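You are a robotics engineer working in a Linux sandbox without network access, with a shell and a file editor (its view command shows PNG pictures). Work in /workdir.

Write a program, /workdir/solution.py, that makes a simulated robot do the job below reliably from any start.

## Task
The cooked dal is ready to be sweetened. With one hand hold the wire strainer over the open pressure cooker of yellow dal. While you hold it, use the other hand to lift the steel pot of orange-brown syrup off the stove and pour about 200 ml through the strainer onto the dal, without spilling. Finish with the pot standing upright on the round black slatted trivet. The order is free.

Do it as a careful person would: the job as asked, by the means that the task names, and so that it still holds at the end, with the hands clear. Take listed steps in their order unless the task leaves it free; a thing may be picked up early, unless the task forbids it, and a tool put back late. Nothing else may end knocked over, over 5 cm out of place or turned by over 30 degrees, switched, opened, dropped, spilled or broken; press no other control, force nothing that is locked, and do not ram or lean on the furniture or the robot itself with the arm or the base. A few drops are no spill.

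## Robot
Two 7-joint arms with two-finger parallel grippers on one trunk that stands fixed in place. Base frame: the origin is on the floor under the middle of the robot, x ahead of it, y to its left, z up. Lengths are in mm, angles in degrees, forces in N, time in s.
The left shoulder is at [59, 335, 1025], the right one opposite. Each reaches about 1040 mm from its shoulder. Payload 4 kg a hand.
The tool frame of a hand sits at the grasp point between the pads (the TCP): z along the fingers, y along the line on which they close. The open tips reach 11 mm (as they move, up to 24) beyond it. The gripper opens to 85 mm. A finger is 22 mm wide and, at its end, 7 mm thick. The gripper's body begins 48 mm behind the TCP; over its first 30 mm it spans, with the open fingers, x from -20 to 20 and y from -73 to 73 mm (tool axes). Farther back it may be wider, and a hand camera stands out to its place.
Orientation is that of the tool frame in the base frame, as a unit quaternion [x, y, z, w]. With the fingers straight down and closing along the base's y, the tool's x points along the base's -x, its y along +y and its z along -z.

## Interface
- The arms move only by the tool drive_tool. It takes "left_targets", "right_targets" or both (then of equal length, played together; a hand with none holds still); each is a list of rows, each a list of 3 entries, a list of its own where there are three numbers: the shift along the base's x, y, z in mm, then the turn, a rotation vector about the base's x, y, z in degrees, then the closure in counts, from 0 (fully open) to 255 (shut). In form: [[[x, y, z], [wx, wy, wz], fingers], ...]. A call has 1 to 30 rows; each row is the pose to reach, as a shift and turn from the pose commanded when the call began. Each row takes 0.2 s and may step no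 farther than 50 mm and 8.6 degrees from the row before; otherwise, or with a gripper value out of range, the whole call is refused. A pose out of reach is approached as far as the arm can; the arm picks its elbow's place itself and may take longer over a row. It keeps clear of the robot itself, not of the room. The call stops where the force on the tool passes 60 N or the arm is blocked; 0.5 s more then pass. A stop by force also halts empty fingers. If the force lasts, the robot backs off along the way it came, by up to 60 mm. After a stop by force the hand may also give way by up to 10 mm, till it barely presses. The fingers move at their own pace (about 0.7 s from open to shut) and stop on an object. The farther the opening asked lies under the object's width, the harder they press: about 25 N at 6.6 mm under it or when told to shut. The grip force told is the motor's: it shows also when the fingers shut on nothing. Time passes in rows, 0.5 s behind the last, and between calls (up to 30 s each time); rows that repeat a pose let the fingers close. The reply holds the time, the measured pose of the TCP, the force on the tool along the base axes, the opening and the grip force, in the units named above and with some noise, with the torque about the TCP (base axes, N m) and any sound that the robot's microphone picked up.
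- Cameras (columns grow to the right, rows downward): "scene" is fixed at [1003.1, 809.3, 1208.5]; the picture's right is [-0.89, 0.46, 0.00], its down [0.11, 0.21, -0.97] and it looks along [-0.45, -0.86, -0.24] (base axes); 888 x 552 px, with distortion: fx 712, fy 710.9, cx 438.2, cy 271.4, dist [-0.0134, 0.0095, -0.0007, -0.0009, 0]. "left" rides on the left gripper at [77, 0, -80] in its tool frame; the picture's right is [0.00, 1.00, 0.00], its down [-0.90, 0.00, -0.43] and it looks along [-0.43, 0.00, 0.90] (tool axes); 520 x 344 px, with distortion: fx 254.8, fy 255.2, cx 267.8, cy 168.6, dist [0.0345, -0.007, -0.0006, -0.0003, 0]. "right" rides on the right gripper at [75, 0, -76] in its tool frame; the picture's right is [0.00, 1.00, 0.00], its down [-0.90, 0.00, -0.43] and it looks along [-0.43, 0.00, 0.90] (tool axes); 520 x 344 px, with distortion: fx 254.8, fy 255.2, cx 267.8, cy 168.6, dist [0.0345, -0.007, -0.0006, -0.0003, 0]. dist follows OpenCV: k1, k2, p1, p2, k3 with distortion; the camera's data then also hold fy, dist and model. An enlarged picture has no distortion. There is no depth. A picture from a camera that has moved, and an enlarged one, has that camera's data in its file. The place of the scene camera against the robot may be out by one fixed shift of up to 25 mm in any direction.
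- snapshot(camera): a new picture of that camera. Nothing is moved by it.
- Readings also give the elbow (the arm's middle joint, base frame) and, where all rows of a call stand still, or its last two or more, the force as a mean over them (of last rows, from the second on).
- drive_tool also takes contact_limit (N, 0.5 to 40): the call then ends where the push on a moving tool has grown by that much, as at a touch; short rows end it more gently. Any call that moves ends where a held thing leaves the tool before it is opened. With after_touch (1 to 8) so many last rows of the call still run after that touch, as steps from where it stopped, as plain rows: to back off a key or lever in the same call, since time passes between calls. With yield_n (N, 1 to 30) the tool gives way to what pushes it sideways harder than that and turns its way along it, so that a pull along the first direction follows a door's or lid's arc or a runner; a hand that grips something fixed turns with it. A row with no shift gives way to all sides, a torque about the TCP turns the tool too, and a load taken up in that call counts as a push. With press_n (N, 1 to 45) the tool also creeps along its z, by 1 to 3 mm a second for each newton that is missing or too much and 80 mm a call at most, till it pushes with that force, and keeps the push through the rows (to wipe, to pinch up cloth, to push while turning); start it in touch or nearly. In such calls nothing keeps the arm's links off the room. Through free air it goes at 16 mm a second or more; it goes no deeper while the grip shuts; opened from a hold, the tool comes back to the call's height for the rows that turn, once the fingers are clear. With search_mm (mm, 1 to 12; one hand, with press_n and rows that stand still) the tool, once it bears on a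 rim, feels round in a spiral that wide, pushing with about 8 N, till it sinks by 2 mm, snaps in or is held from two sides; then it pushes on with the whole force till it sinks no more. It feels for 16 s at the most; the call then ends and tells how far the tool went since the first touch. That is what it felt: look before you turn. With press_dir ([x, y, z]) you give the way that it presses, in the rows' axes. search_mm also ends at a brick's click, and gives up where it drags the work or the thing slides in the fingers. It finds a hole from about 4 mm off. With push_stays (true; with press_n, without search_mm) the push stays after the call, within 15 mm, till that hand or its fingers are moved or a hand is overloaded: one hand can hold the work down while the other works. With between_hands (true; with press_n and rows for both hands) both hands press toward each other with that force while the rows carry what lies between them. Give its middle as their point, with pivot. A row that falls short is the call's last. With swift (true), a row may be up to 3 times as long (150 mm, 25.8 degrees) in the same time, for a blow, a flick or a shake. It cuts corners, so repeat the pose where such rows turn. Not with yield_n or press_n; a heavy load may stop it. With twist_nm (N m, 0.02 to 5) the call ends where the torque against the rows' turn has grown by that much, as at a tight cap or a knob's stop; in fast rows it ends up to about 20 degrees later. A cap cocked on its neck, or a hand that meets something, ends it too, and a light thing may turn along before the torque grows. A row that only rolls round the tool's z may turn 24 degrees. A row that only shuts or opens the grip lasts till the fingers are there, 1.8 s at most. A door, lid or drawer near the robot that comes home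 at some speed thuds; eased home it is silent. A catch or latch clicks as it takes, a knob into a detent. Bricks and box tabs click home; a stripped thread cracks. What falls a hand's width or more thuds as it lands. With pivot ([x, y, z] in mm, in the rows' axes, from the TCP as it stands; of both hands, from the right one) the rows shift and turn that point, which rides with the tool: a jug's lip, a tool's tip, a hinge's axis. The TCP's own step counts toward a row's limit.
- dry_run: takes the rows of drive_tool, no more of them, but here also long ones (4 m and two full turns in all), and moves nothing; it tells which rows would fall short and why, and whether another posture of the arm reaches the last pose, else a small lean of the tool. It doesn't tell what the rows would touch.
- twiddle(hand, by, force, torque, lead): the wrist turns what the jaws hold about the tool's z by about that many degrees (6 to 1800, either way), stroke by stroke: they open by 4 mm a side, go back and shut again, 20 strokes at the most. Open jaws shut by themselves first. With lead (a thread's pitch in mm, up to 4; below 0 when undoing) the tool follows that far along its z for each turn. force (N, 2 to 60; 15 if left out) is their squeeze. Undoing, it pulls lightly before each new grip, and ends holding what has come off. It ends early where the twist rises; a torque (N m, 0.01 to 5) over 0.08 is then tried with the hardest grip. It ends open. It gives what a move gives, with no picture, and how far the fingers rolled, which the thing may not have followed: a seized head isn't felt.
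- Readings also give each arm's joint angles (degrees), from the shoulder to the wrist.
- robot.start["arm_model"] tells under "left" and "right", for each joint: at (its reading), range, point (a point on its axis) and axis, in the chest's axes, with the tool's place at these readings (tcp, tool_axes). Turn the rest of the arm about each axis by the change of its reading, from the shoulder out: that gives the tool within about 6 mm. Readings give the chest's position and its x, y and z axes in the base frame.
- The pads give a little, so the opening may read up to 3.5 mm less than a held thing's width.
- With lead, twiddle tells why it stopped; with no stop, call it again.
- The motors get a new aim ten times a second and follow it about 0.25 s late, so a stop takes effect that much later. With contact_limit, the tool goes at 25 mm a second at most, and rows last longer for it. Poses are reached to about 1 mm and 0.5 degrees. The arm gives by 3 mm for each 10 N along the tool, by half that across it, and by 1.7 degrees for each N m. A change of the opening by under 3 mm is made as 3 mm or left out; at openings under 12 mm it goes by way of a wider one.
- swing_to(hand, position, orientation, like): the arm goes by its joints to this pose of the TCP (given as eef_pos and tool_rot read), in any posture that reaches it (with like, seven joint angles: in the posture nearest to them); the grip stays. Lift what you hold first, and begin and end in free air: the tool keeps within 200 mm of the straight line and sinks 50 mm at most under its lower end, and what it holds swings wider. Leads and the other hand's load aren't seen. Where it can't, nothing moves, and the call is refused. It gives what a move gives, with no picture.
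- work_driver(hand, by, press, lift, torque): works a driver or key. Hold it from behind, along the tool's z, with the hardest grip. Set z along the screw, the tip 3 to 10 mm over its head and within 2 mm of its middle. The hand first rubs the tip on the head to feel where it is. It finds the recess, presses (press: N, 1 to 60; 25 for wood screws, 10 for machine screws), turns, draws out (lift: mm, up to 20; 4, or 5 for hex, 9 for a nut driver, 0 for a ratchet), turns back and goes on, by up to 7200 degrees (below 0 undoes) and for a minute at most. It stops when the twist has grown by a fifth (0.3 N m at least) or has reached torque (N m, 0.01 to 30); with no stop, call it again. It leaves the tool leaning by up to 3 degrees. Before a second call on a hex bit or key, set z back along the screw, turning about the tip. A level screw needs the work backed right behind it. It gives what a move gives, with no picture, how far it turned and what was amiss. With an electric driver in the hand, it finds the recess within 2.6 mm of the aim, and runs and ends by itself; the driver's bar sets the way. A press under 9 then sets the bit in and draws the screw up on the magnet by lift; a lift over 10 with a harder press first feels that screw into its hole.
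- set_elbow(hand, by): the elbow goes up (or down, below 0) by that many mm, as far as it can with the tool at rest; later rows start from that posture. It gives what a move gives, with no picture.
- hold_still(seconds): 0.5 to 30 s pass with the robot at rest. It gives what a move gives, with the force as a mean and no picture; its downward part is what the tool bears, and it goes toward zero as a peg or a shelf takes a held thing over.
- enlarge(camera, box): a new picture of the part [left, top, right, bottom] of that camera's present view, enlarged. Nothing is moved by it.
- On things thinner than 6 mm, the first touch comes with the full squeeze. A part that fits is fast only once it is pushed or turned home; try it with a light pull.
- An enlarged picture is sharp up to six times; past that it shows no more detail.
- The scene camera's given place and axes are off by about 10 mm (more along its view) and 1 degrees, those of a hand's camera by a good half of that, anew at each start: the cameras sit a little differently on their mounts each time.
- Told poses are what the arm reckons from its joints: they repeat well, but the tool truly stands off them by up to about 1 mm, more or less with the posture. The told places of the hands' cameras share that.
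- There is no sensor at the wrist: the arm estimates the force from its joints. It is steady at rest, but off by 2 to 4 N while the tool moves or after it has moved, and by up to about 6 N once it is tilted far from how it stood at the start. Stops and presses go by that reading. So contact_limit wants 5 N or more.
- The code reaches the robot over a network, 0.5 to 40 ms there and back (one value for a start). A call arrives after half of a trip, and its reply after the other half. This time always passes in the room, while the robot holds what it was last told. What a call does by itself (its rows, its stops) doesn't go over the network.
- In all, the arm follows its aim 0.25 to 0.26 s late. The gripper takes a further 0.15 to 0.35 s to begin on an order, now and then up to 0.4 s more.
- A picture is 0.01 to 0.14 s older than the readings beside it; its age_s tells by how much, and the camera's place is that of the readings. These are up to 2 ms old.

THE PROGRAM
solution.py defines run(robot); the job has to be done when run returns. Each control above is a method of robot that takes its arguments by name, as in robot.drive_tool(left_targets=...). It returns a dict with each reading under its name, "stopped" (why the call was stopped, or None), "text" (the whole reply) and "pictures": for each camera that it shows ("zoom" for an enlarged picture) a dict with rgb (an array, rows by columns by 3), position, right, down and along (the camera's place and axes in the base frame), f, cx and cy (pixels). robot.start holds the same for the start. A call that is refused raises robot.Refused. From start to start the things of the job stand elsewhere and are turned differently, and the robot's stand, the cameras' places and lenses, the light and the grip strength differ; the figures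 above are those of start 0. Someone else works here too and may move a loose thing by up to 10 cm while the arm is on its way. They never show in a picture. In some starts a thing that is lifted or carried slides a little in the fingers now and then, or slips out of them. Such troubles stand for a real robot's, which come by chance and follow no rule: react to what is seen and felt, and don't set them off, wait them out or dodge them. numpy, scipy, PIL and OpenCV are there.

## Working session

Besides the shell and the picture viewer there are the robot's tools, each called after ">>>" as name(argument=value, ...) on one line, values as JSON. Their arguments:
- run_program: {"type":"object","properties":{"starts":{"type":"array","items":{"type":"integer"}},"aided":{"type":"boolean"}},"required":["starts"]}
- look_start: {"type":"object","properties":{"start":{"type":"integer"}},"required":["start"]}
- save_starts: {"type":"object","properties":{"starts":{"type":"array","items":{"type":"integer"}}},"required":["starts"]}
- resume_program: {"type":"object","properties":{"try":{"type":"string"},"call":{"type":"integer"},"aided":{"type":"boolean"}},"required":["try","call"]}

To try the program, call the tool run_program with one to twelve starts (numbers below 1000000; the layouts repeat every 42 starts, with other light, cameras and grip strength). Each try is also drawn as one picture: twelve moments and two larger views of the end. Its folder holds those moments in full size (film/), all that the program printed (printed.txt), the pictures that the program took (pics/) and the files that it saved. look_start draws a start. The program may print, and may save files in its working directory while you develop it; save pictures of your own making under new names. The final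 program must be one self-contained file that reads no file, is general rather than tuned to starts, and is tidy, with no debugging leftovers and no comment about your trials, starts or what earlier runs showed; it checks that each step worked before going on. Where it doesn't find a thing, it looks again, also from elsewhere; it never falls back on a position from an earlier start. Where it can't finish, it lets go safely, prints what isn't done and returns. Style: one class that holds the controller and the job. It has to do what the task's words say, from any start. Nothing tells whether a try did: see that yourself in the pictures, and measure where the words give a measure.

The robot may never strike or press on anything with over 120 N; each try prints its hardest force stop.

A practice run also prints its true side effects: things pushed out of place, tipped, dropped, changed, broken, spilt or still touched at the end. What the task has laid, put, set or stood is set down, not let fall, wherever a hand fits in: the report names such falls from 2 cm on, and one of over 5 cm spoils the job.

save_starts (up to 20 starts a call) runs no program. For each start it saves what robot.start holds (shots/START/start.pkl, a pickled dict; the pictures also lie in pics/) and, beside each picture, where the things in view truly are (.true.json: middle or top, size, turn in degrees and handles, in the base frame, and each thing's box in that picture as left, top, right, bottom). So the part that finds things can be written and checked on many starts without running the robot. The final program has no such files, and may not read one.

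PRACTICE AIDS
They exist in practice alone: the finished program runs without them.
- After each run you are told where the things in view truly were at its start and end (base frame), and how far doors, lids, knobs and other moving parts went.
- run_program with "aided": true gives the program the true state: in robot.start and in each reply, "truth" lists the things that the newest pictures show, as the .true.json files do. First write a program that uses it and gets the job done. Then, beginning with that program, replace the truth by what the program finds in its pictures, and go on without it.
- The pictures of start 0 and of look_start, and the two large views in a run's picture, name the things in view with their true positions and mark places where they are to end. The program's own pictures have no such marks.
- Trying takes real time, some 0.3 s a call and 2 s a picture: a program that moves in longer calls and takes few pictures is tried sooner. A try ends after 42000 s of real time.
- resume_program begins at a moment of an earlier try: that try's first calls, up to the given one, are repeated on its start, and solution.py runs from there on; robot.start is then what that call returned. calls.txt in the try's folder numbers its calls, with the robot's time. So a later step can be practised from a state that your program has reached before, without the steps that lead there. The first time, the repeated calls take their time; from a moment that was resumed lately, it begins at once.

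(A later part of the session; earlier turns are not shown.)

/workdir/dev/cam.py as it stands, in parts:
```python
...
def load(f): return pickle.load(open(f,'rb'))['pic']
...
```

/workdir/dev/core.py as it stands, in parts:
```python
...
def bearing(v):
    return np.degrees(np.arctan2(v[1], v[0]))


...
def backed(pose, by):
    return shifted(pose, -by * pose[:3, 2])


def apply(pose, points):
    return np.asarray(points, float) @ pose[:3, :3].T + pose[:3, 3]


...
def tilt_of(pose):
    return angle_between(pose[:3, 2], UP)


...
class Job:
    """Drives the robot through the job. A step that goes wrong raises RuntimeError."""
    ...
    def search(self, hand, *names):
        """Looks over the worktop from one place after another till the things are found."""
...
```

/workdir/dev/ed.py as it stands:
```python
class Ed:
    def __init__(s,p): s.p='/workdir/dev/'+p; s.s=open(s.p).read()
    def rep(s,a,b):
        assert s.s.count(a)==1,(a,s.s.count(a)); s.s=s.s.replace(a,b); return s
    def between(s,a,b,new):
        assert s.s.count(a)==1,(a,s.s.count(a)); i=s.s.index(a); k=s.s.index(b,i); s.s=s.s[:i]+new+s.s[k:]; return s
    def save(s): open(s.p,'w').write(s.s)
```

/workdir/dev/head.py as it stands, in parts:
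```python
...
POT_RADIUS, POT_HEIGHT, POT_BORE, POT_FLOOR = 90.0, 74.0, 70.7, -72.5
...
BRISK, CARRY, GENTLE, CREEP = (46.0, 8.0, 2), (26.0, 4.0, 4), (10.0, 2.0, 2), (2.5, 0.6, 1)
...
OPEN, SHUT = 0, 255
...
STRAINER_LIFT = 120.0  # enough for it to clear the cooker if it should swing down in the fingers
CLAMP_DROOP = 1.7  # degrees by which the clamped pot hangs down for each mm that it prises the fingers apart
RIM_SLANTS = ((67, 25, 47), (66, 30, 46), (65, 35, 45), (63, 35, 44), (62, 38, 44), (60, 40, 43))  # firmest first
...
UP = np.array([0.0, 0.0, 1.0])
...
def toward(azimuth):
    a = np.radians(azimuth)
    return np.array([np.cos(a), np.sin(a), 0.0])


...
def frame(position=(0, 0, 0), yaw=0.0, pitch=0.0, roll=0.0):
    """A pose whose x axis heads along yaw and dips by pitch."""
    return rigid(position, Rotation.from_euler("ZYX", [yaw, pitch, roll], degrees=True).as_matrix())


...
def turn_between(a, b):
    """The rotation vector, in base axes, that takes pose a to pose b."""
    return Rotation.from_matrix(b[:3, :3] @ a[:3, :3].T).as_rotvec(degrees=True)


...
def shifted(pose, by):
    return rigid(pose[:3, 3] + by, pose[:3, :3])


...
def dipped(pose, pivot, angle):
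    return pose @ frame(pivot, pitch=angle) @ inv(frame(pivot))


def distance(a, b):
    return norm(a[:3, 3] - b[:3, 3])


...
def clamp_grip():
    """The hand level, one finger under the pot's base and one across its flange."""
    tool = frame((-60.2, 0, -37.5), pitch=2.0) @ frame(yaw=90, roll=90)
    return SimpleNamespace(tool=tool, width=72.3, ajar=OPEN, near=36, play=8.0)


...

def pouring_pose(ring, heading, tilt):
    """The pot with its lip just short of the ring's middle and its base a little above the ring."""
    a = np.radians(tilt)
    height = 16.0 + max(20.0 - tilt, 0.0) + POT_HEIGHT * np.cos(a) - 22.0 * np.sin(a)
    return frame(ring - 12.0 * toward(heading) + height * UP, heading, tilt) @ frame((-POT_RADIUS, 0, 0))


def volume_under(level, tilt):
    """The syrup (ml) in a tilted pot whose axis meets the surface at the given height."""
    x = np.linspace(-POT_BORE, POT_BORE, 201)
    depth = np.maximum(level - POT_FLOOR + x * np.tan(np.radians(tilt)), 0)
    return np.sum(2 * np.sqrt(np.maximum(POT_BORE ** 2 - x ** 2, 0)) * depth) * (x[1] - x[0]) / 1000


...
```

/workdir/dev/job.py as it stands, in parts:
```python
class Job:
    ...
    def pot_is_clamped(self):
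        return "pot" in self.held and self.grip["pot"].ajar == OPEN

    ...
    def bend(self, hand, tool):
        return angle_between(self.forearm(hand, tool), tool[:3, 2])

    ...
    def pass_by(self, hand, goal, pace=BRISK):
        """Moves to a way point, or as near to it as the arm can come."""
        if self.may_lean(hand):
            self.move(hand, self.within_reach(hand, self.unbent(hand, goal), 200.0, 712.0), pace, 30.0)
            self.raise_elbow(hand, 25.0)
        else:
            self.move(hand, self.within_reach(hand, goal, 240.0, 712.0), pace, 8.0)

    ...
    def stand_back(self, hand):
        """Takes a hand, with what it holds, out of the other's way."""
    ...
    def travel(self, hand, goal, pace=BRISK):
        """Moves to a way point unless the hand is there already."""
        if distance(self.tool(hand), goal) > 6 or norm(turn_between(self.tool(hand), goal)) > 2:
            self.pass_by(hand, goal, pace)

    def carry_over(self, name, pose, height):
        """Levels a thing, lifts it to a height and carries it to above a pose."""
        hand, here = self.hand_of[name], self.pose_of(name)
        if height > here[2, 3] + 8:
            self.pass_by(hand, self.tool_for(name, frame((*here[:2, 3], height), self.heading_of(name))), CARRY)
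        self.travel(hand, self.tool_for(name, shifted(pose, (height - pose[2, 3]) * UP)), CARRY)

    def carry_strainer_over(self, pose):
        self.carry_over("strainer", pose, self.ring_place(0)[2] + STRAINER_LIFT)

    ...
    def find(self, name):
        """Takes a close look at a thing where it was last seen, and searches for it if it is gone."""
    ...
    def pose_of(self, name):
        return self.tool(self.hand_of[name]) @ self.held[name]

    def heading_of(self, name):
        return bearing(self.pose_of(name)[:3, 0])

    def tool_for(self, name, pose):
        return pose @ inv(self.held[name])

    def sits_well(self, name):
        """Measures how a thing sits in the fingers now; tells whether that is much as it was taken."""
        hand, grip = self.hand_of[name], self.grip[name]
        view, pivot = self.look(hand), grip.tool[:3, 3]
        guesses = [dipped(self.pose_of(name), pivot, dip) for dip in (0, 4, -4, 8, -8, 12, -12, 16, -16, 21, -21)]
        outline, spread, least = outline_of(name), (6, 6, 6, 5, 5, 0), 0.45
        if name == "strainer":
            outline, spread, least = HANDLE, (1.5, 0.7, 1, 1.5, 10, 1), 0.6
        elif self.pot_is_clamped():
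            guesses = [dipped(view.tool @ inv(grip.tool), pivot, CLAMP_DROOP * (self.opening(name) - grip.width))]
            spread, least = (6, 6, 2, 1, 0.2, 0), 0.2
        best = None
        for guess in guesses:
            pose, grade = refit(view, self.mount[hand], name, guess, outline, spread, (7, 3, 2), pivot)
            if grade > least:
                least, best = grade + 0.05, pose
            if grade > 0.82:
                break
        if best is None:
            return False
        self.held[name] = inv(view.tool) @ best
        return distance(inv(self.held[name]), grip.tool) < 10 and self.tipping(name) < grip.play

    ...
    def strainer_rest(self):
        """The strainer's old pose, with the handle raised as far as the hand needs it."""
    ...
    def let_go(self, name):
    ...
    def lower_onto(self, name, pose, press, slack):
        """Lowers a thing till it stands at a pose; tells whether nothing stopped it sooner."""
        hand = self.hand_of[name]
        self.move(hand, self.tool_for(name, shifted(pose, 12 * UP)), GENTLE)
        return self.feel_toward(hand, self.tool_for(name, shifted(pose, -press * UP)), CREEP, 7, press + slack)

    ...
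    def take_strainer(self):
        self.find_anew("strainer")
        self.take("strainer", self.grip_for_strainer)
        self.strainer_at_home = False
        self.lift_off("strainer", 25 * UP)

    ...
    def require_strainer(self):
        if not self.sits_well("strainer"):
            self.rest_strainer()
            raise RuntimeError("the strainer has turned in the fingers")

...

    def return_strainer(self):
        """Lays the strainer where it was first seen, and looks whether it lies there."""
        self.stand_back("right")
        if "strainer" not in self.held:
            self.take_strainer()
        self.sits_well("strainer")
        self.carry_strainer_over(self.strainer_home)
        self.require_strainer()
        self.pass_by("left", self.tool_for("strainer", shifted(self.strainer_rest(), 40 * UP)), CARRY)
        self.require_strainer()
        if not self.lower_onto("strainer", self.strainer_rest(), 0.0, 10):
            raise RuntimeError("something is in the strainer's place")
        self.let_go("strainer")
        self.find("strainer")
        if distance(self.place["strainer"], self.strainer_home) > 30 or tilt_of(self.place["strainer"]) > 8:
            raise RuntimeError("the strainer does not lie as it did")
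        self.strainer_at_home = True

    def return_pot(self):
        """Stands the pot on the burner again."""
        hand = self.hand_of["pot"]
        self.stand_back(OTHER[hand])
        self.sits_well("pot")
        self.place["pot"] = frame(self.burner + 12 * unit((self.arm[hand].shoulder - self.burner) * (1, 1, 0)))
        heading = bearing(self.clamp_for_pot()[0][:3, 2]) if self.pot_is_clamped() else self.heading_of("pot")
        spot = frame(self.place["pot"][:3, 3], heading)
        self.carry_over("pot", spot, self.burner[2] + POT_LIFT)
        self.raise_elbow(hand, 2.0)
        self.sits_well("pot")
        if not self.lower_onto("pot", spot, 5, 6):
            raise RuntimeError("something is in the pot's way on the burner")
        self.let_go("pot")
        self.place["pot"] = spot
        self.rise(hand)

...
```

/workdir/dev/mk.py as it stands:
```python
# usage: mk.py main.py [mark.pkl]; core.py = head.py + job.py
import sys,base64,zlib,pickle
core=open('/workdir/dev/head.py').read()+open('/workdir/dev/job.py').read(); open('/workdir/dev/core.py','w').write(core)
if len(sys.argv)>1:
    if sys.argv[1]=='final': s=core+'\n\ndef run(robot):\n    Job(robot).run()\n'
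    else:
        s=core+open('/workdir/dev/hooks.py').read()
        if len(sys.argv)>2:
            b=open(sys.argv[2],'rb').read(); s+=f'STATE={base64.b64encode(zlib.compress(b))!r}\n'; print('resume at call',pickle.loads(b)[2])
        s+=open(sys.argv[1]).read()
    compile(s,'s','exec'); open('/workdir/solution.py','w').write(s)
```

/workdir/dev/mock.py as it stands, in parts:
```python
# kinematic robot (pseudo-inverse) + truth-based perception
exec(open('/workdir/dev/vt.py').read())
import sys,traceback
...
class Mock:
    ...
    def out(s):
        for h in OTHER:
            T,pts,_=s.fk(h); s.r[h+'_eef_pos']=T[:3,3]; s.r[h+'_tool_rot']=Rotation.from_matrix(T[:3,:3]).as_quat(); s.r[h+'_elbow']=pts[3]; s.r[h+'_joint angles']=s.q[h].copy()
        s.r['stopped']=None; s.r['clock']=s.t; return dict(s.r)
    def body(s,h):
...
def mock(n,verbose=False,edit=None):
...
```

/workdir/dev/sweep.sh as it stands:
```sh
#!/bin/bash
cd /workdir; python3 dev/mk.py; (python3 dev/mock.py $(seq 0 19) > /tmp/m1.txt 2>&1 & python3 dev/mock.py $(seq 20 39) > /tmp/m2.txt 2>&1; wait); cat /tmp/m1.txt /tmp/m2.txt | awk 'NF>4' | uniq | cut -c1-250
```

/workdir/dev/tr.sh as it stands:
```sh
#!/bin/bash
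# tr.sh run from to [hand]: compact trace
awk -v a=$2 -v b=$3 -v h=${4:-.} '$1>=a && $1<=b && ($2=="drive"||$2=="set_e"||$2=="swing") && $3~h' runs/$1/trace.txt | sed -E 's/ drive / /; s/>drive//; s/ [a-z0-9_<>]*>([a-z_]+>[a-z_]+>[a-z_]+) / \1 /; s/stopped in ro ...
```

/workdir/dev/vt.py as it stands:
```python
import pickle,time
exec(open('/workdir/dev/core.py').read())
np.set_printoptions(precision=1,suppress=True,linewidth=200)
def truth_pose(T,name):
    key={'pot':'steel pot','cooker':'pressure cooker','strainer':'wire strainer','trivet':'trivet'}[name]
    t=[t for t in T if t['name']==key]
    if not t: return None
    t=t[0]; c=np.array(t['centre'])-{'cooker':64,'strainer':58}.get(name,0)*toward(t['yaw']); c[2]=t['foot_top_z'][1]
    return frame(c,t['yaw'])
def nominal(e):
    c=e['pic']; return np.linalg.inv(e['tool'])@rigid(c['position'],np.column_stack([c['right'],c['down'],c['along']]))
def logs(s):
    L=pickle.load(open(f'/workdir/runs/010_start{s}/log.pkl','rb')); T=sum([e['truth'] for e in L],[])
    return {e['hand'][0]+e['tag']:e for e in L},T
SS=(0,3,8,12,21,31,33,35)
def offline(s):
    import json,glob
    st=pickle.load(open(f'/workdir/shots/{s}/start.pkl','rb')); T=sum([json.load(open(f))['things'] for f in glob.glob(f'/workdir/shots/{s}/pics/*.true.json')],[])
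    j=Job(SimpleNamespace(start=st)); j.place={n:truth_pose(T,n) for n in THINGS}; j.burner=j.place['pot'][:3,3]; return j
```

```bash
cd /workdir
cat > /tmp/e.py <<'E'
import sys; sys.path.insert(0,'/workdir/dev')
from ed import Ed
h=Ed('head.py')
h.rep('CLAMP_DROOP = 1.7  #','CLAMP_DROOP = 1.85  #')
h.rep('width=72.3, ajar=OPEN, near=36, play=8.0','width=72.4, ajar=OPEN, near=36, play=9.0')
h.between('def pouring_pose','def volume_under','''def pouring_pose(ring, heading, tilt):
    """The pot with its lip just short of the ring's middle and its base a little above the ring."""
    a, early = np.radians(tilt), max(20.0 - tilt, 0.0)
    short, height = 4.0 + 0.4 * early, 16.0 + early + POT_HEIGHT * np.cos(a) - 22.0 * np.sin(a)
    return frame(ring - short * toward(heading) + height * UP, heading, tilt) @ frame((-POT_RADIUS, 0, 0))


''')
h.save()
j=Ed('job.py')
j.rep('(6, 6, 2, 1, 0.2, 0), 0.2','(6, 6, 2, 1, 3, 0), 0.2')
j.between('    def carry_over(self','    def carry_strainer_over','''    def carrying(self, name, pose):
        """The tool for carrying a thing at a pose. A weak hand tilts the clamped pot back onto the lower finger."""
        if name == "pot" and self.pot_is_clamped():
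            wanted = np.interp(self.readings["right_grasp_force"], (22, 26), (10, 0))
            possible = max(114 - self.bend("right", self.tool_for(name, pose)), 0)
            pose = dipped(pose, (-200, 0, -POT_HEIGHT / 2), -min(wanted, possible))
        return self.tool_for(name, pose)

    def carry_over(self, name, pose, height):
        """Lifts a thing to a height and carries it to above a pose."""
        hand, here = self.hand_of[name], self.pose_of(name)
        if height > here[2, 3] + 8:
            self.pass_by(hand, self.carrying(name, frame((*here[:2, 3], height), self.heading_of(name))), CARRY)
        self.travel(hand, self.carrying(name, shifted(pose, (height - pose[2, 3]) * UP)), CARRY)

''')
j.between('    def return_strainer(self','    def return_pot','''    def lay_strainer(self):
        self.sits_well("strainer")
        self.carry_strainer_over(self.strainer_home)
        self.require_strainer()
        self.pass_by("left", self.tool_for("strainer", shifted(self.strainer_rest(), 40 * UP)), CARRY)
        self.require_strainer()
        if not self.lower_onto("strainer", self.strainer_rest(), 0.0, 10):
            raise RuntimeError("something is in the strainer's place")
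        self.let_go("strainer")

    def return_strainer(self):
        """Lays the strainer where it was first seen, and takes it up again if it does not lie as it did."""
        self.stand_back("right")
        if "strainer" in self.held:
            self.lay_strainer()
        self.find("strainer")
        lying, home = self.place["strainer"], self.strainer_home
        if distance(lying, home) > 30 or norm(turn_between(lying, home)) > 10:
            self.take_strainer()
            raise RuntimeError("the strainer did not lie as before")
        self.strainer_at_home = True

''')
j.save()
m=Ed('mock.py')
m.rep("s.r['stopped']=None;","s.r['stopped']=None; s.r['right_grasp_force']=float(os.environ.get('G',30));")
m.save()
E
python3 /tmp/e.py; time dev/sweep.sh; echo; G=19 dev/sweep.sh
```

```text
6 194 l h60/60 survey/l:limJ7=4.0
9 211 r h70/80 set_pot_down/l:limJ6=2.9 -/l:limJ6=4.0
26 212 r h70/80 set_pot_down/l:limJ6=5.7 -/l:limJ6=5.6
28 216 l h70/110 pour/r:load=13.1

0 220 l h60/100 line_up/r:limJ6=4.0 line_up/r:-step=-14.3
1 198 l h70/100 line_up/r:limJ6=4.7
6 195 l h60/60 survey/l:limJ7=4.0 line_up/r:limJ6=5.7
9 212 r h70/80 set_pot_down/l:limJ6=2.9 -/l:limJ6=4.0
13 218 l h60/90 line_up/r:limJ6=3.1
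16 198 r h70/80 line_up/r:limJ6=4.7
21 197 l h60/60 line_up/r:limJ6=6.0
26 213 r h70/80 set_pot_down/l:limJ6=5.7 -/l:limJ6=5.6
27 211 l h80/80 line_up/r:limJ6=3.1
28 217 l h70/110 line_up/r:limJ6=4.4 pour/r:load=14.3
38 211 l h80/80 line_up/r:limJ6=3.1
39 222 l h60/100 line_up/r:limJ6=4.5 line_up/r:-step=-14.0
real	0m54.801s
user	1m47.779s
sys	0m0.310s
```

```bash
cd /workdir; cat > /tmp/b.py <<'E'
import os; os.environ['G']='19'
src=open('/workdir/dev/mock.py').read().split("if __name__")[0]
exec(src)
import builtins
for n in map(int,sys.argv[1:]):
    rec=[]
    c0=Job.carrying
    def c(s,name,pose):
        t=c0(s,name,pose)
        if name=='pot' and s.pot_is_clamped(): rec.append((round(s.bend('right',s.tool_for(name,pose))),round(tilt_of(t@s.held[name]))))
        return t
    Job.carrying=c
    j,m=mock(n); Job.carrying=c0
    builtins.print('     ',rec[:3],m.stat[('line_up','r')]['lim'][2], round(norm(j.plan.staging[:2,3]-j.burner[:2])))
E
python3 /tmp/b.py 0 1 6 13 16 27 34 39 24 5 4 8 11
```

```text
0 220 l h60/100 line_up/r:limJ6=4.0 line_up/r:-step=-14.3
      [(47, 10), (100, 10), (95, 10)] [24, 55, 47, 127, 29, -113, 54] 605
1 198 l h70/100 line_up/r:limJ6=4.7
      [(48, 10), (101, 10), (95, 10)] [-3, 50, 30, 117, 62, -112, 65] 497
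6 195 l h60/60 survey/l:limJ7=4.0 line_up/r:limJ6=5.7
      [(53, 10), (91, 10), (89, 10)] [-1, 46, 20, 138, 57, -111, 84] 511
13 218 l h60/90 line_up/r:limJ6=3.1
      [(48, 10), (102, 10), (96, 10)] [8, 50, 35, 131, 44, -114, 68] 617
16 198 r h70/80 line_up/r:limJ6=4.7
      [(48, 10), (99, 10), (94, 10)] [-2, 49, 29, 121, 63, -112, 68] 504
27 211 l h80/80 line_up/r:limJ6=3.1
      [(46, 10), (104, 10), (98, 10)] [15, 56, 43, 111, 45, -114, 51] 479
34 205 r h50/100
      [(54, 10), (100, 10), (95, 10)] [-5, 45, 12, 138, 41, -105, 85] 623
39 222 l h60/100 line_up/r:limJ6=4.5 line_up/r:-step=-14.0
      [(47, 10), (101, 10), (95, 10)] [23, 55, 47, 126, 29, -113, 53] 605
24 215 l h80/80
      [(58, 10), (103, 10), (97, 10)] [-43, 50, -3, 106, 113, -107, 67] 479
5 213 r h70/90
      [(56, 10), (104, 10), (98, 10)] [-53, 50, -4, 104, 114, -107, 65] 498
4 197 r h60/90
      [(55, 10), (98, 10), (93, 10)] [-18, 44, 6, 133, 58, -100, 86] 511
8 199 r h50/110
      [(50, 10), (98, 10), (93, 10)] [-13, 47, 24, 128, 59, -109, 74] 571
11 198 r h70/110
      [(59, 10), (100, 10), (95, 10)] [-34, 50, 8, 105, 96, -108, 66] 451
```

```bash
cd /workdir; cat > /tmp/e.py <<'E'
import sys; sys.path.insert(0,'/workdir/dev')
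from ed import Ed
j=Ed('job.py')
j.between('    def carrying(self','    def carry_over','''    def carrying(self, name, pose):
        """The tool for carrying a thing at a pose. A weak hand tilts the clamped pot back onto the lower finger."""
        tool = self.tool_for(name, pose)
        if name != "pot" or not self.pot_is_clamped():
            return tool
        wanted = np.interp(self.readings["right_grasp_force"], (22, 26), (10, 0))
        tilt = np.clip(108 - self.bend("right", tool), 0, wanted)
        wrist = backed(inv(self.held[name]), self.arm["right"].hand)[:3, 3]
        return self.tool_for(name, dipped(pose, wrist, -tilt))

''')
j.rep('''        lying, home = self.place["strainer"], self.strainer_home
        if distance(lying, home) > 30 or norm(turn_between(lying, home)) > 10:
''','''        off = inv(self.strainer_home) @ self.place["strainer"]
        if norm(off[:3, 3]) > 30 or tilt_of(off) > 8 or abs(bearing(off[:3, 0])) > 15:
''')
j.save()
E
python3 /tmp/e.py;  G=19 dev/sweep.sh; echo; G=19 TIP=18 FAIL=1 dev/sweep.sh; python3 /tmp/b.py 0 13 34 39 24 5
```

```text
0 220 l h60/100 line_up/r:limJ6=3.6
6 196 l h60/60 survey/l:limJ7=4.0
9 213 r h70/80 set_pot_down/l:limJ6=2.9 -/l:limJ6=4.0
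26 213 r h70/80 set_pot_down/l:limJ6=5.7 -/l:limJ6=5.6
27 212 l h80/80 line_up/r:limJ6=4.5
28 217 l h70/110 pour/r:load=14.1
38 212 l h80/80 line_up/r:limJ6=4.5
39 222 l h60/100 line_up/r:limJ6=3.1

0 271 l h50/90 line_up/r:limJ6=3.6 line_up/r:-step=-13.9
1 248 l h60/90 line_up/r:limJ6=5.3
6 245 l h70/70 survey/l:limJ7=4.0
9 261 r h60/80 set_pot_down/l:limJ6=2.6 -/l:limJ6=3.7
13 266 l h50/80 line_up/r:limJ6=3.4
16 248 r h60/80 line_up/r:limJ6=5.7
26 262 r h60/80 set_pot_down/l:limJ6=5.2 -/l:limJ6=5.2
27 264 l h60/80 line_up/r:limJ6=5.0 line_up/r:-step=-13.5
28 265 l h60/90 line_up/r:limJ6=5.0
34 256 r h40/80 return_strainer/l:limJ4=5.3
38 264 l h60/80 line_up/r:limJ6=5.1 line_up/r:-step=-13.5
39 273 l h50/90 line_up/r:limJ6=4.1 line_up/r:-step=-13.6
0 220 l h60/100 line_up/r:limJ6=3.6
      [(47, 10), (100, 8), (95, 10)] [11, 47, 43, 128, 48, -113, 60] 605
13 218 l h60/90
      [(48, 10), (102, 6), (96, 10)] [-5, 43, 32, 131, 62, -110, 71] 617
34 205 r h50/100
      [(54, 10), (100, 8), (95, 10)] [-6, 39, 11, 138, 42, -99, 82] 623
39 222 l h60/100 line_up/r:limJ6=3.1
      [(47, 10), (101, 7), (95, 10)] [3, 47, 40, 126, 56, -114, 63] 605
24 215 l h80/80
      [(58, 10), (103, 5), (97, 10)] [-44, 47, -3, 104, 117, -105, 63] 479
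5 214 r h70/90
      [(56, 10), (104, 4), (98, 10)] [-53, 47, -2, 102, 117, -106, 62] 498
```

```bash
cd /workdir; ls runs/022_start34 | grep -v pkl; dev/tr.sh 022_start34 201 207 l; python3 - <<'E'
import pickle,glob
for f in sorted(glob.glob('runs/022_start34/v2[0-3]*.pkl')):
    d=pickle.load(open(f,'rb'))
    print(f[-22:],[(t['centre'],t['yaw'],t['tilt'],t['foot_top_z']) for t in d['truth'] if 'strainer' in t['name']])
E
grep -h "TROUBLE" runs/02[0-2]_*/log.txt | sed -E 's/^\[[^]]*\] TROUBLE //; s/\[.*//' | cut -c1-150 | sort | uniq -c | sort -rn
```

```text
calls.txt
film
film.png
log.txt
pics
printed.txt
solution.py
trace.txt
201 l take_strainer>take>set_fingers n4 t433 real97 p[458 42 852] q[7 33 -37 119 66 18 127] w13 g19 F[0 0 1] 
202 l f>take_strainer>lift_off n6 t435 real64 p[459 42 878] q[1 32 -45 117 59 23 134] w13 g20 F[0 -0 -0] 
204 l carry_over>pm n11 t437 real78 p[457 41 1033] q[-20 24 -73 103 35 47 158] w0 g14 F[0 0 0] ST 9 (left hand): the held thing left the tool
205 l lift_to>pm n3 t438 real41 p[458. 42 1089] q[-23 23 -78 95 30 56 162] w0 g14 F[-0 0 0] 
206 set_e l lift_to>pass_by>raise_elbow n0 t440 real52 p[458. 42. 1088] q[-15 14 -60 95 15 52 175] w0 g14 F[0 0. 0] 
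207 l find>rise>set_fingers n1 t441 real63 p[458. 42. 1088] q[-15 15 -60 95 15 52 175] w85 g0 F[0 0. 0] 
tart34/v200_l_take.pkl [([475.0, 27.0, 824.0], 137.0, 0, [800.0, 849.0])]
4/v203_l_sits_well.pkl [([476.0, 27.0, 850.0], 137.0, 0, [825.0, 874.0])]
tart34/v209_l_find.pkl [([137.0, 490.0, 24.0], -127.0, 180, [0.0, 49.0])]
rt34/v211_l_search.pkl [([137.0, 490.0, 24.0], -127.0, 180, [0.0, 49.0])]
rt34/v213_l_search.pkl [([137.0, 490.0, 24.0], -127.0, 180, [0.0, 49.0])]
rt34/v215_l_search.pkl [([137.0, 490.0, 24.0], -127.0, 180, [0.0, 49.0])]
rt34/v217_l_search.pkl [([137.0, 490.0, 24.0], -127.0, 180, [0.0, 49.0])]
rt34/v219_l_search.pkl [([137.0, 490.0, 24.0], -127.0, 180, [0.0, 49.0])]
rt34/v221_l_search.pkl [([137.0, 490.0, 24.0], -127.0, 180, [0.0, 49.0])]
tart34/v223_l_find.pkl [([137.0, 490.0, 24.0], -127.0, 180, [0.0, 49.0])]
rt34/v225_l_search.pkl [([137.0, 490.0, 24.0], -127.0, 180, [0.0, 49.0])]
rt34/v227_l_search.pkl [([137.0, 490.0, 24.0], -127.0, 180, [0.0, 49.0])]
rt34/v229_l_search.pkl [([137.0, 490.0, 24.0], -127.0, 180, [0.0, 49.0])]
rt34/v231_l_search.pkl [([137.0, 490.0, 24.0], -127.0, 180, [0.0, 49.0])]
rt34/v233_l_search.pkl [([137.0, 490.0, 24.0], -127.0, 180, [0.0, 49.0])]
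rt34/v235_l_search.pkl [([137.0, 490.0, 24.0], -127.0, 180, [0.0, 49.0])]
tart34/v238_r_find.pkl [([137.0, 490.0, 24.0], -127.0, 180, [0.0, 49.0])]
     11 clear_hands>f>return_pot>carry_over>lift_to>pass_by>move>drive the right arm was stopped in row 4 (right hand): the arm was blocked; the commanded pos
     10 clear_hands>f>return_pot>carry_over>pass_by>move>drive the right arm was stopped in row 5 (right hand): the arm was blocked; the commanded pose is now
     10 clear_hands>f>return_pot>carry_over>lift_to>pass_by>move>drive the right arm was stopped in row 5 (right hand): the arm was blocked; the commanded pos
      8 f>set_pot_down>carry_over>pass_by>move>drive the left arm was stopped in row 4 (left hand): the arm was blocked; the commanded pose is now the measure
      8 f>pinch_pot>take the pot is no longer where it was
      8 clear_hands>f>return_strainer>stand_back>rise>lift_to>pass_by>move the right arm cannot get to 
      7 clear_hands>f>return_strainer>stand_back>carry_over>travel>pass_by>move the left arm cannot get to 
      6 f>set_pot_down>carry_over>lift_to>pass_by>move>drive the right arm was stopped in row 4 (right hand): the arm was blocked; the commanded pose is now t
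      5 f>take_strainer>take the strainer was not between the fingers
      5 f>set_pot_down>carry_over>lift_to>pass_by>move>drive the left arm was stopped in row 4 (left hand): the arm was blocked (hand on the other arm); the c
      4 f>line_up>stand_back>carry_over>travel>pass_by>move the right arm cannot get to 
      4 f>clamp_pot>find_anew>find>find>rise>lift_to>pass_by>move the right arm cannot get to 
      3 f>set_pot_down>carry_over>lift_to>pass_by>move>drive the left arm was stopped in row 5 (left hand): the arm was blocked (hand on the other arm); the c
      3 f>clamp_pot>make_way>lift_to>pass_by>move>drive>check_loads the strainer slipped out of the fingers
      3 clear_hands>f>return_strainer>require_strainer the strainer has turned in the fingers
      2 f>return_strainer>f>take_strainer>find_anew>find>find>search cannot find the strainer
      2 f>clamp_pot>take>move the right arm cannot get to 
      2 f>clamp_pot>require_strainer the strainer has turned in the fingers
      2 f>clamp_pot>find_anew>stand_back>carry_over>travel>pass_by>move the left arm cannot get to 
      2 clear_hands>f>return_pot>lower_onto>move>drive the right arm was stopped in row 3 (right hand): the arm was blocked; the commanded pose is now the mea
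      1 return_pot>carry_over>pass_by>move>drive the right arm was stopped in row 5 (right hand): the arm was blocked; the commanded pose is now the measured 
      1 return_pot>carry_over>pass_by>move>drive the left arm was stopped in row 5 (left hand): the arm was blocked; the commanded pose is now the measured on
      1 f>take_strainer>take the strainer is no longer where it was
      1 f>take_strainer>lift_off>drive>check_loads the strainer slipped out of the fingers
      1 f>take_strainer>lift_off the strainer did not follow the fingers
      1 f>take_strainer>l2>lift_off the strainer turned in the fingers
      1 f>line_up>pass_by>move>drive>check_loads the strainer slipped out of the fingers
      1 f>line_up>f>return_pot>carry_over>travel>pass_by>move>drive>check_loads the pot slipped out of the fingers
      1 f>line_up the cooker is no longer where it was
      1 f>line_up cannot see the cooker under the strainer
      1 f>clamp_pot>l2>lift_off the pot did not follow the fingers
      1 f>clamp_pot>find_anew>stand_back>carry_strainer_over>carry_over>pass_by>move>drive>check_loads the strainer slipped out of the fingers
      1 clear_hands>f>return_strainer>f>take_strainer>l2>lift_off the strainer did not follow the fingers
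      1 clear_hands>f>return_strainer the strainer does not lie as it did
      1 clear_hands>f>return_pot>carry_over>travel>pass_by>move>drive the right arm was stopped in row 4 (right hand): the arm was blocked; the commanded pose
```

```bash
cd /workdir; grep -l "left the tool" runs/*/trace.txt | while read f; do echo "== $f"; grep -B1 "left the tool" $f | grep -v "^--" | sed -E 's/ drive / /; s/>drive//; s/ [a-z0-9_<>]*>([a-z_]+>[a-z_]+>[a-z_]+>[a-z_]+) / \1 /; s/stopped in row/ST/; s/; the commanded.*//; s/q\[[^]]*\]//; s/ +/ /g' | cut -c1-150; done; ls -d runs/01[1-9]* runs/02* | wc -l
```

```text
== runs/012_start0/trace.txt
34 l steps>take_strainer>take>set_fingers n4 t57.1 real3.2 p[503.7 250.8 853.6] w13.5 g24.5 F[-1.3 -0.1 0.6] 
35 l _run_code>steps>take_strainer>move n4 t58.4 real2.8 p[503.4 250.9 873.5] w0.0 g18.5 F[ 0. -1.4 -1.5] ST 4 (left hand): the held thing left the to
== runs/012_start34/trace.txt
47 snaps l check_seat>check_seat>look>look n0 t0.0 real1.5 p[0] wNone gNone F[0] 
48 l take_pot>make_way>lift_to>move n9 t87.0 real5.9 p[485.8 -21.5 970.1] w0.0 g16.2 F[0. 0.5 0.3] ST 7 (left hand): the held thing left the tool
== runs/014_start0/trace.txt
39 snaps l check_seat>check_seat>look>look n0 t0.0 real1.8 p[0] wNone gNone F[0] 
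40 l make_way>lift_to>pass_by>move n8 t67.9 real5.2 p[503.3 252.2 991.3] w0.0 g18.7 F[-1.4 -0.8 -1.2] ST 7 (left hand): the held thing left the tool
== runs/014_start2/trace.txt
80 snaps r check_seat>check_seat>look>look n0 t0.0 real0.6 p[0] wNone gNone F[0] 
81 r set_pot_down>carry_over>pass_by>move n28 t157.5 real761.1 p[ 589.4 -68.5 1042.3] w0.0 g24.4 F[2.1 0.8 0.9] ST 17 (right hand): the held thing lef
== runs/016_start20/trace.txt
39 snaps l check_seat>check_seat>look>look n0 t0.0 real1.6 p[0] wNone gNone F[0] 
40 l <lambda>>lift_to>pass_by>move n11 t69.5 real4.5 p[ 432.4 270.2 1038.9] w0.0 g27.0 F[1.5 0.1 0.5] ST 9 (left hand): the held thing left the tool
== runs/016_start24/trace.txt
70 snaps l exp>note>look>look n0 t0.0 real5.3 p[0] wNone gNone F[0] 
71 r _run_module_as_main>_run_code>exp>move n12 t112.9 real438.3 p[ 771.6 15.2 1042.4] w62.9 g3.0 F[-2.6 1.2 0.5] ST 12 (right hand): the held thing l
== runs/016_start32/trace.txt
39 snaps l check_seat>check_seat>look>look n0 t0.0 real1.5 p[0] wNone gNone F[0] 
40 l <lambda>>lift_to>pass_by>move n11 t67.9 real4.7 p[ 410.4 61.7 1014.5] w0.0 g30.0 F[ 1.8 -1.4 -2.1] ST 8 (left hand): the held thing left the tool
== runs/016_start5/trace.txt
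51 snaps l check_seat>check_seat>look>look n0 t0.0 real5.3 p[0] wNone gNone F[0] 
52 l <lambda>>lift_to>pass_by>move n11 t85.6 real3.0 p[497.6 55.1 974.7] w0.0 g16.2 F[ 0.3 -0.2 0.3] ST 6 (left hand): the held thing left the tool
== runs/020_start20/trace.txt
41 snaps l check_seat>check_seat>look>look n0 t0.0 real1.6 p[0] wNone gNone F[0] 
42 l make_way>lift_to>pass_by>move n8 t77.2 real2.7 p[432.2 270.4 944.9] w0.0 g26.7 F[ 0.8 -0.9 -1.1] ST 5 (left hand): the held thing left the tool
== runs/020_start34/trace.txt
93 snaps l check_seat>check_seat>look>look n0 t0.0 real2.5 p[0] wNone gNone F[0] 
94 l f>line_up>pass_by>move n9 t174.6 real10.5 p[ 569.5 -237.2 1148.9] w0.0 g14.9 F[-0.6 0.9 2.8] ST 9 (left hand): the held thing left the tool
== runs/022_start0/trace.txt
43 swing r f>clamp_pot>cock_wrist>swing_to n0 t81.7 real10.1 p[ 782.7 -334.8 1139.2] w85.3 g0.1 F[-1.9 -7.1 4.5] 
44 l make_way>lift_to>pass_by>move n11 t84.0 real4.1 p[ 503.1 251.6 1045.3] w0.0 g20.3 F[-0.6 -1.9 0.9] ST 9 (left hand): the held thing left the tool
== runs/022_start3/trace.txt
42 swing r f>clamp_pot>cock_wrist>swing_to n0 t78.6 real11.7 p[ 777.3 -334.9 1138.7] w85.1 g0.1 F[-2.2 4.9 0.2] 
43 l make_way>lift_to>pass_by>move n11 t80.4 real4.3 p[498.6 280.3 988.5] w0.0 g29.2 F[-0.2 2.3 -0.2] ST 7 (left hand): the held thing left the tool
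== runs/022_start34/trace.txt
85 snaps r sits_well>sits_well>look>look n0 t0.0 real3.2 p[0] wNone gNone F[0] 
86 r carry_over>travel>pass_by>move n29 t176.2 real246.8 p[ 602.3 -301.1 1031.7] w2.3 g1.7 F[-0.9 2.2 0.5] ST 14 (right hand): the held thing left the
152 l f>take_strainer>take>set_fingers n4 t347.5 real83.9 p[468. 34. 853.6] w13.7 g19.7 F[-1.7 0.7 2.3] 
153 l sweeten>f>take_strainer>lift_off n6 t349.1 real57.4 p[468. 33.9 879. ] w0.0 g14.2 F[-0.4 -1.1 0.3] ST 6 (left hand): the held thing left the too
203 snaps l sits_well>sits_well>look>look n0 t0.0 real6.2 p[0] wNone gNone F[0] 
204 l carry_strainer_over>carry_over>pass_by>move n11 t437.7 real78.8 p[ 457.8 41.9 1033.6] w0.0 g14.1 F[0.1 0.5 0.2] ST 9 (left hand): the held thing
73
```

```bash
cd /workdir; python3 - <<'E'
import pickle,glob,re
for run,n in (('012_start34',48),('014_start0',40),('016_start20',40),('016_start32',40),('016_start5',52),('020_start20',42),('020_start34',94),('022_start0',44),('022_start3',43),('022_start34',153)):
    fs=sorted(glob.glob(f'runs/{run}/v*.pkl')); num=lambda f:int(re.search(r'/v(\d+)',f).group(1))
    a=[f for f in fs if num(f)<30][-1:]; b=[f for f in fs if num(f)>n][:3:2]
    o=run
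    for f in a+b:
        d=pickle.load(open(f,'rb')); o+=f' | {num(f)} '+str([(t['centre'],t['yaw'],t['tilt']) for t in d['truth'] if 'strainer' in t['name']])
    print(o)
E
cat runs/020_start34/log.txt | sed -n 12,40p | cut -c1-170
```

```text
012_start34 | 26 [([484.0, 20.0, 824.0], 135.0, 0)]
014_start0 | 29 [([507.0, 272.0, 824.0], -95.0, 0)] | 45 [([505.0, 153.0, 814.0], -90.0, 14)] | 51 [([505.0, 153.0, 814.0], -90.0, 14)]
016_start20 | 29 [([431.0, 247.0, 824.0], 86.0, 0)] | 45 [([433.0, 365.0, 814.0], 91.0, 14)] | 51 [([433.0, 365.0, 814.0], 91.0, 14)]
016_start32 | 29 [([410.0, 82.0, 824.0], -90.0, 0)] | 45 [([413.0, -44.0, 814.0], -88.0, 14)] | 51 [([413.0, -44.0, 814.0], -88.0, 14)]
016_start5 | 29 [([460.0, 32.0, 824.0], -90.0, 0)] | 57 [([477.0, 12.0, 814.0], -106.0, 14)] | 63 [([477.0, 12.0, 814.0], -106.0, 14)]
020_start20 | 28 [([431.0, 247.0, 824.0], 86.0, 0)] | 46 [([433.0, 280.0, 824.0], 86.0, 0)] | 50 [([433.0, 280.0, 824.0], 86.0, 0)]
020_start34 | 29 [([484.0, 20.0, 824.0], 135.0, 0)] | 97 [([565.0, -154.0, 814.0], 104.0, 14)] | 101 [([565.0, -154.0, 814.0], 104.0, 14)]
022_start0 | 29 [([507.0, 272.0, 824.0], -95.0, 0)] | 50 [([484.0, 98.0, 824.0], -94.0, 0)] | 54 [([484.0, 98.0, 824.0], -94.0, 0)]
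022_start3 | 28 [([478.0, 280.0, 824.0], 4.0, 0)] | 49 [([536.0, 283.0, 824.0], 4.0, 0)] | 53 [([536.0, 283.0, 824.0], 4.0, 0)]
022_start34 | 29 [([484.0, 20.0, 824.0], 135.0, 0)] | 157 [([474.0, 26.0, 824.0], 138.0, 0)] | 161 [([474.0, 26.0, 824.0], 138.0, 0)]
[58 t113 r230] still True 0.90 | stra err [ -3.    5.2 -20.7] yaw -1 tilt 13.9/14
[61 t116 r239] still True 0.91 | stra err [ -2.2   4.5 -20.3] yaw -0 tilt 13.9/14
[64 t120 r250] seat q0.98 slip[ 0.4 11.3] 16.1mm [ -0.1 -11.3] w14.1 g20 | stra err [0.1 0.4 5.3] yaw -1 tilt 2.6/0
[64 t120 r250] MARK 064_take_strainer
[64 t120 r250] plan heading 40 handle 90
[69 t135 r293] still True 0.94 | pot err [-2.5  0.5 -0.4] yaw 0 tilt 0.0/0
[72 t138 r305] still True 0.84 | pot err [-2.  -0.1 -0.6] yaw 0 tilt 0.0/0
[75 t143 r323] seat q0.93 slip[1. 1.] 2.0mm [0.5 0.9] w71.8 g19 | pot err [-1.7 -0.8 -3.3] yaw 0 tilt 1.5/0
[75 t143 r323] MARK 075_clamp_pot
[75 t143 r323] plan heading 40 handle 90
[80 t153 r481] TROUBLE f>line_up>stand_back>carry_over>travel>pass_by>move the right arm cannot get to [ 374. -467. 1030.]
[80 t153 r482] plan heading 40 handle 90
[83 t160 r704] seat q0.88 slip[2.6 0.6] 3.1mm [-1.1 -0.6] w73.0 g18 | pot err [-4.1 -0.2 -1.5] yaw 0 tilt 1.6/1
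[84 t160 r708] seat q0.43 slip[ 0.3 20.8] 13.1mm [ 0.1 -9.4] w14.1 g20 | stra err [ -0.3 -18.3 -90.8] yaw -1 tilt 9.3/40
[86 t164 r953] seat q0.88 slip[ 0.3 47.8] 37.5mm [ -0.1 -27. ] w14.1 g20 | stra err [   0.7  -17.7 -107.6] yaw 0 tilt 28.3/39
[86 t164 r953] still False 0.25 | cook err [  0.8 157.2 -17. ] yaw -1 tilt 0.0/4
[88 t168 r1171] TROUBLE f>line_up cannot see the cooker under the strainer
[88 t168 r1171] plan heading 40 handle 80
[90 t170 r1206] seat q0.91 slip[2.6 0.9] 0.6mm [-0.1  0.4] w73.0 g19 | pot err [-3.  -0.7 -1.5] yaw 0 tilt 1.5/1
[91 t170 r1208] seat q0.86 slip[ 0.3 49.3] 2.1mm [ 0.  -1.5] w14.1 g19 | stra err [ -1.   -9.  -17.8] yaw -0 tilt 1.8/11
[93 t172 r1218] seat q0.89 slip[ 0.4 49.4] 0.4mm [-0.  -0.2] w14.1 g19 | stra err [ -2.2  -7.9 -12.9] yaw -1 tilt 0.4/9
[93 t172 r1218] still False 0.31 | cook err [  0.  149.4  -0. ] yaw -3 tilt 0.0/0
[94 t175 r1229] TROUBLE f>line_up>pass_by>move>drive>check_loads the strainer slipped out of the fingers
[97 t181 r1255] find | stra err [ -1.    8.4 -20.8] yaw -0 tilt 14.0/14
[106 t196 r1312] cal | stra err [ -1.8   7.8 -19.8] yaw -0 tilt 14.0/14
[111 t208 r1358] still True 0.93 | stra err [ -1.2   7.5 -19.6] yaw -0 tilt 14.0/14
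[114 t212 r1371] still True 0.84 | stra err [ -0.8   6.9 -19.2] yaw 0 tilt 14.0/14
[117 t215 r1385] seat q0.98 slip[0.3 0.7] 0.9mm [-0.1  0.7] w13.7 g20 | stra err [ -1.7   8.3 -19.6] yaw -0 tilt 14.8/14
[117 t215 r1385] MARK 117_take_strainer
```

View /workdir/runs/022_start34/film.png

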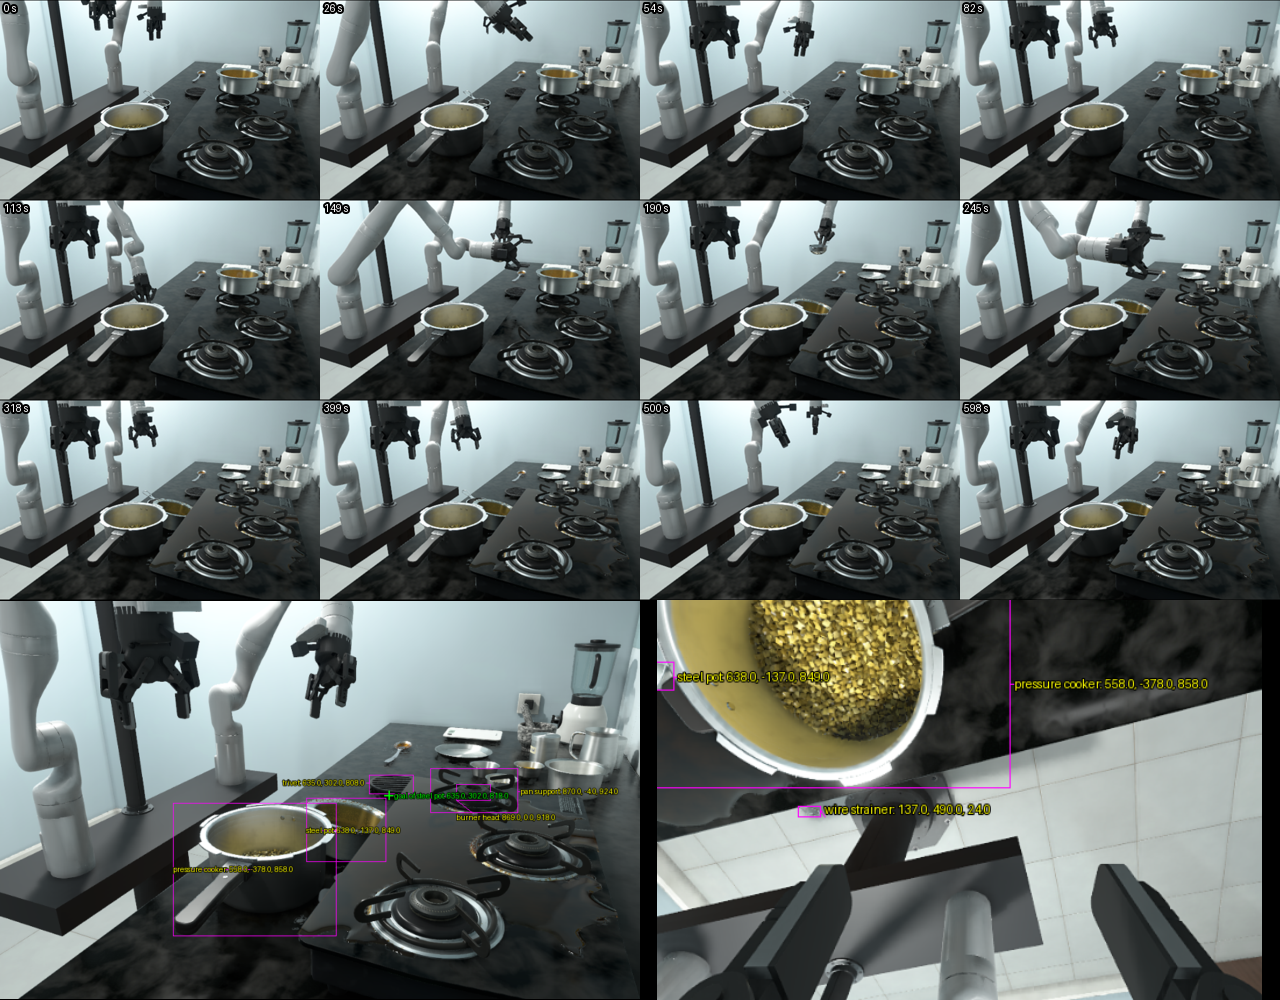

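```bash
cd /workdir; python3 - <<'E'
exec(open('/workdir/dev/vt.py').read())
o=[]
for n in range(40):
    j=offline(n); p=j.place['strainer']; e=apply(p,(190,0,0)); c=j.place['cooker']
    o.append(f"{n}:({p[0,3]:.0f},{p[1,3]:.0f}) y{bearing(p[:3,0]):.0f} ->x{e[0]:.0f} ck({c[0,3]:.0f},{c[1,3]:.0f})")
for i in range(0,40,3): print(' | '.join(o[i:i+3]))
E
cat runs/022_start34/printed.txt | head -30
```

```text
0:(512,330) y-95 ->x495 ck(593,-234) | 1:(516,259) y96 ->x496 ck(600,-150) | 2:(460,140) y-90 ->x460 ck(550,-150)
3:(420,276) y4 ->x610 ck(465,-388) | 4:(499,294) y3 ->x689 ck(550,-200) | 5:(460,90) y-90 ->x460 ck(550,-200)
6:(511,170) y13 ->x697 ck(550,-100) | 7:(460,190) y-90 ->x460 ck(562,-185) | 8:(479,186) y86 ->x492 ck(630,-317)
9:(460,140) y-90 ->x460 ck(550,-150) | 10:(464,190) y-1 ->x654 ck(542,-205) | 11:(427,157) y80 ->x460 ck(607,-145)
12:(399,124) y85 ->x416 ck(559,-247) | 13:(525,184) y-90 ->x525 ck(542,-247) | 14:(410,190) y-90 ->x410 ck(500,-100)
15:(410,190) y-90 ->x410 ck(500,-100) | 16:(507,280) y96 ->x487 ck(575,-130) | 17:(463,163) y90 ->x463 ck(542,-222)
18:(460,140) y-90 ->x460 ck(586,-251) | 19:(460,90) y-90 ->x460 ck(550,-200) | 20:(427,189) y86 ->x440 ck(568,-388)
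21:(490,384) y16 ->x673 ck(550,-100) | 22:(461,106) y0 ->x651 ck(550,-150) | 23:(460,140) y-90 ->x460 ck(550,-150)
24:(410,190) y-90 ->x410 ck(500,-100) | 25:(460,140) y-90 ->x460 ck(550,-150) | 26:(460,140) y-90 ->x460 ck(550,-150)
27:(510,190) y-90 ->x510 ck(600,-100) | 28:(510,140) y-90 ->x510 ck(600,-150) | 29:(451,66) y86 ->x464 ck(550,-200)
30:(460,140) y-90 ->x460 ck(475,-247) | 31:(625,205) y-89 ->x628 ck(575,-190) | 32:(410,140) y-90 ->x410 ck(519,-281)
33:(562,103) y169 ->x375 ck(602,-200) | 34:(525,-21) y135 ->x391 ck(556,-313) | 35:(532,160) y9 ->x719 ck(545,-196)
36:(465,241) y88 ->x472 ck(529,-295) | 37:(401,60) y88 ->x408 ck(500,-200) | 38:(510,190) y-90 ->x510 ck(600,-100)
39:(510,190) y-90 ->x510 ck(603,-242)
Trouble: the strainer was not between the fingers.
Trouble: the pot slipped out of the fingers.
Trouble: the right arm cannot get to [ 500. -142.  835.].
Trouble: the right arm cannot get to [ 505. -143.  835.].
Trouble: the strainer has turned in the fingers.
Trouble: the strainer slipped out of the fingers.
Trouble: the strainer did not follow the fingers.
Trouble: the strainer slipped out of the fingers.
Trouble: cannot find the strainer.
Trouble: cannot find the strainer.
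Trouble: the pot is no longer where it was.
Trouble: the pot is no longer where it was.
Trouble: the pot is no longer where it was.
Trouble: the pot is no longer where it was.
Trouble: the pot is no longer where it was.
Trouble: the pot is no longer where it was.
Trouble: the pot is no longer where it was.
Trouble: the pot is no longer where it was.
Poured about 0 ml.
Not done: pouring the syrup.
Not done: putting the strainer back.
Not done: standing the pot on the trivet.
```

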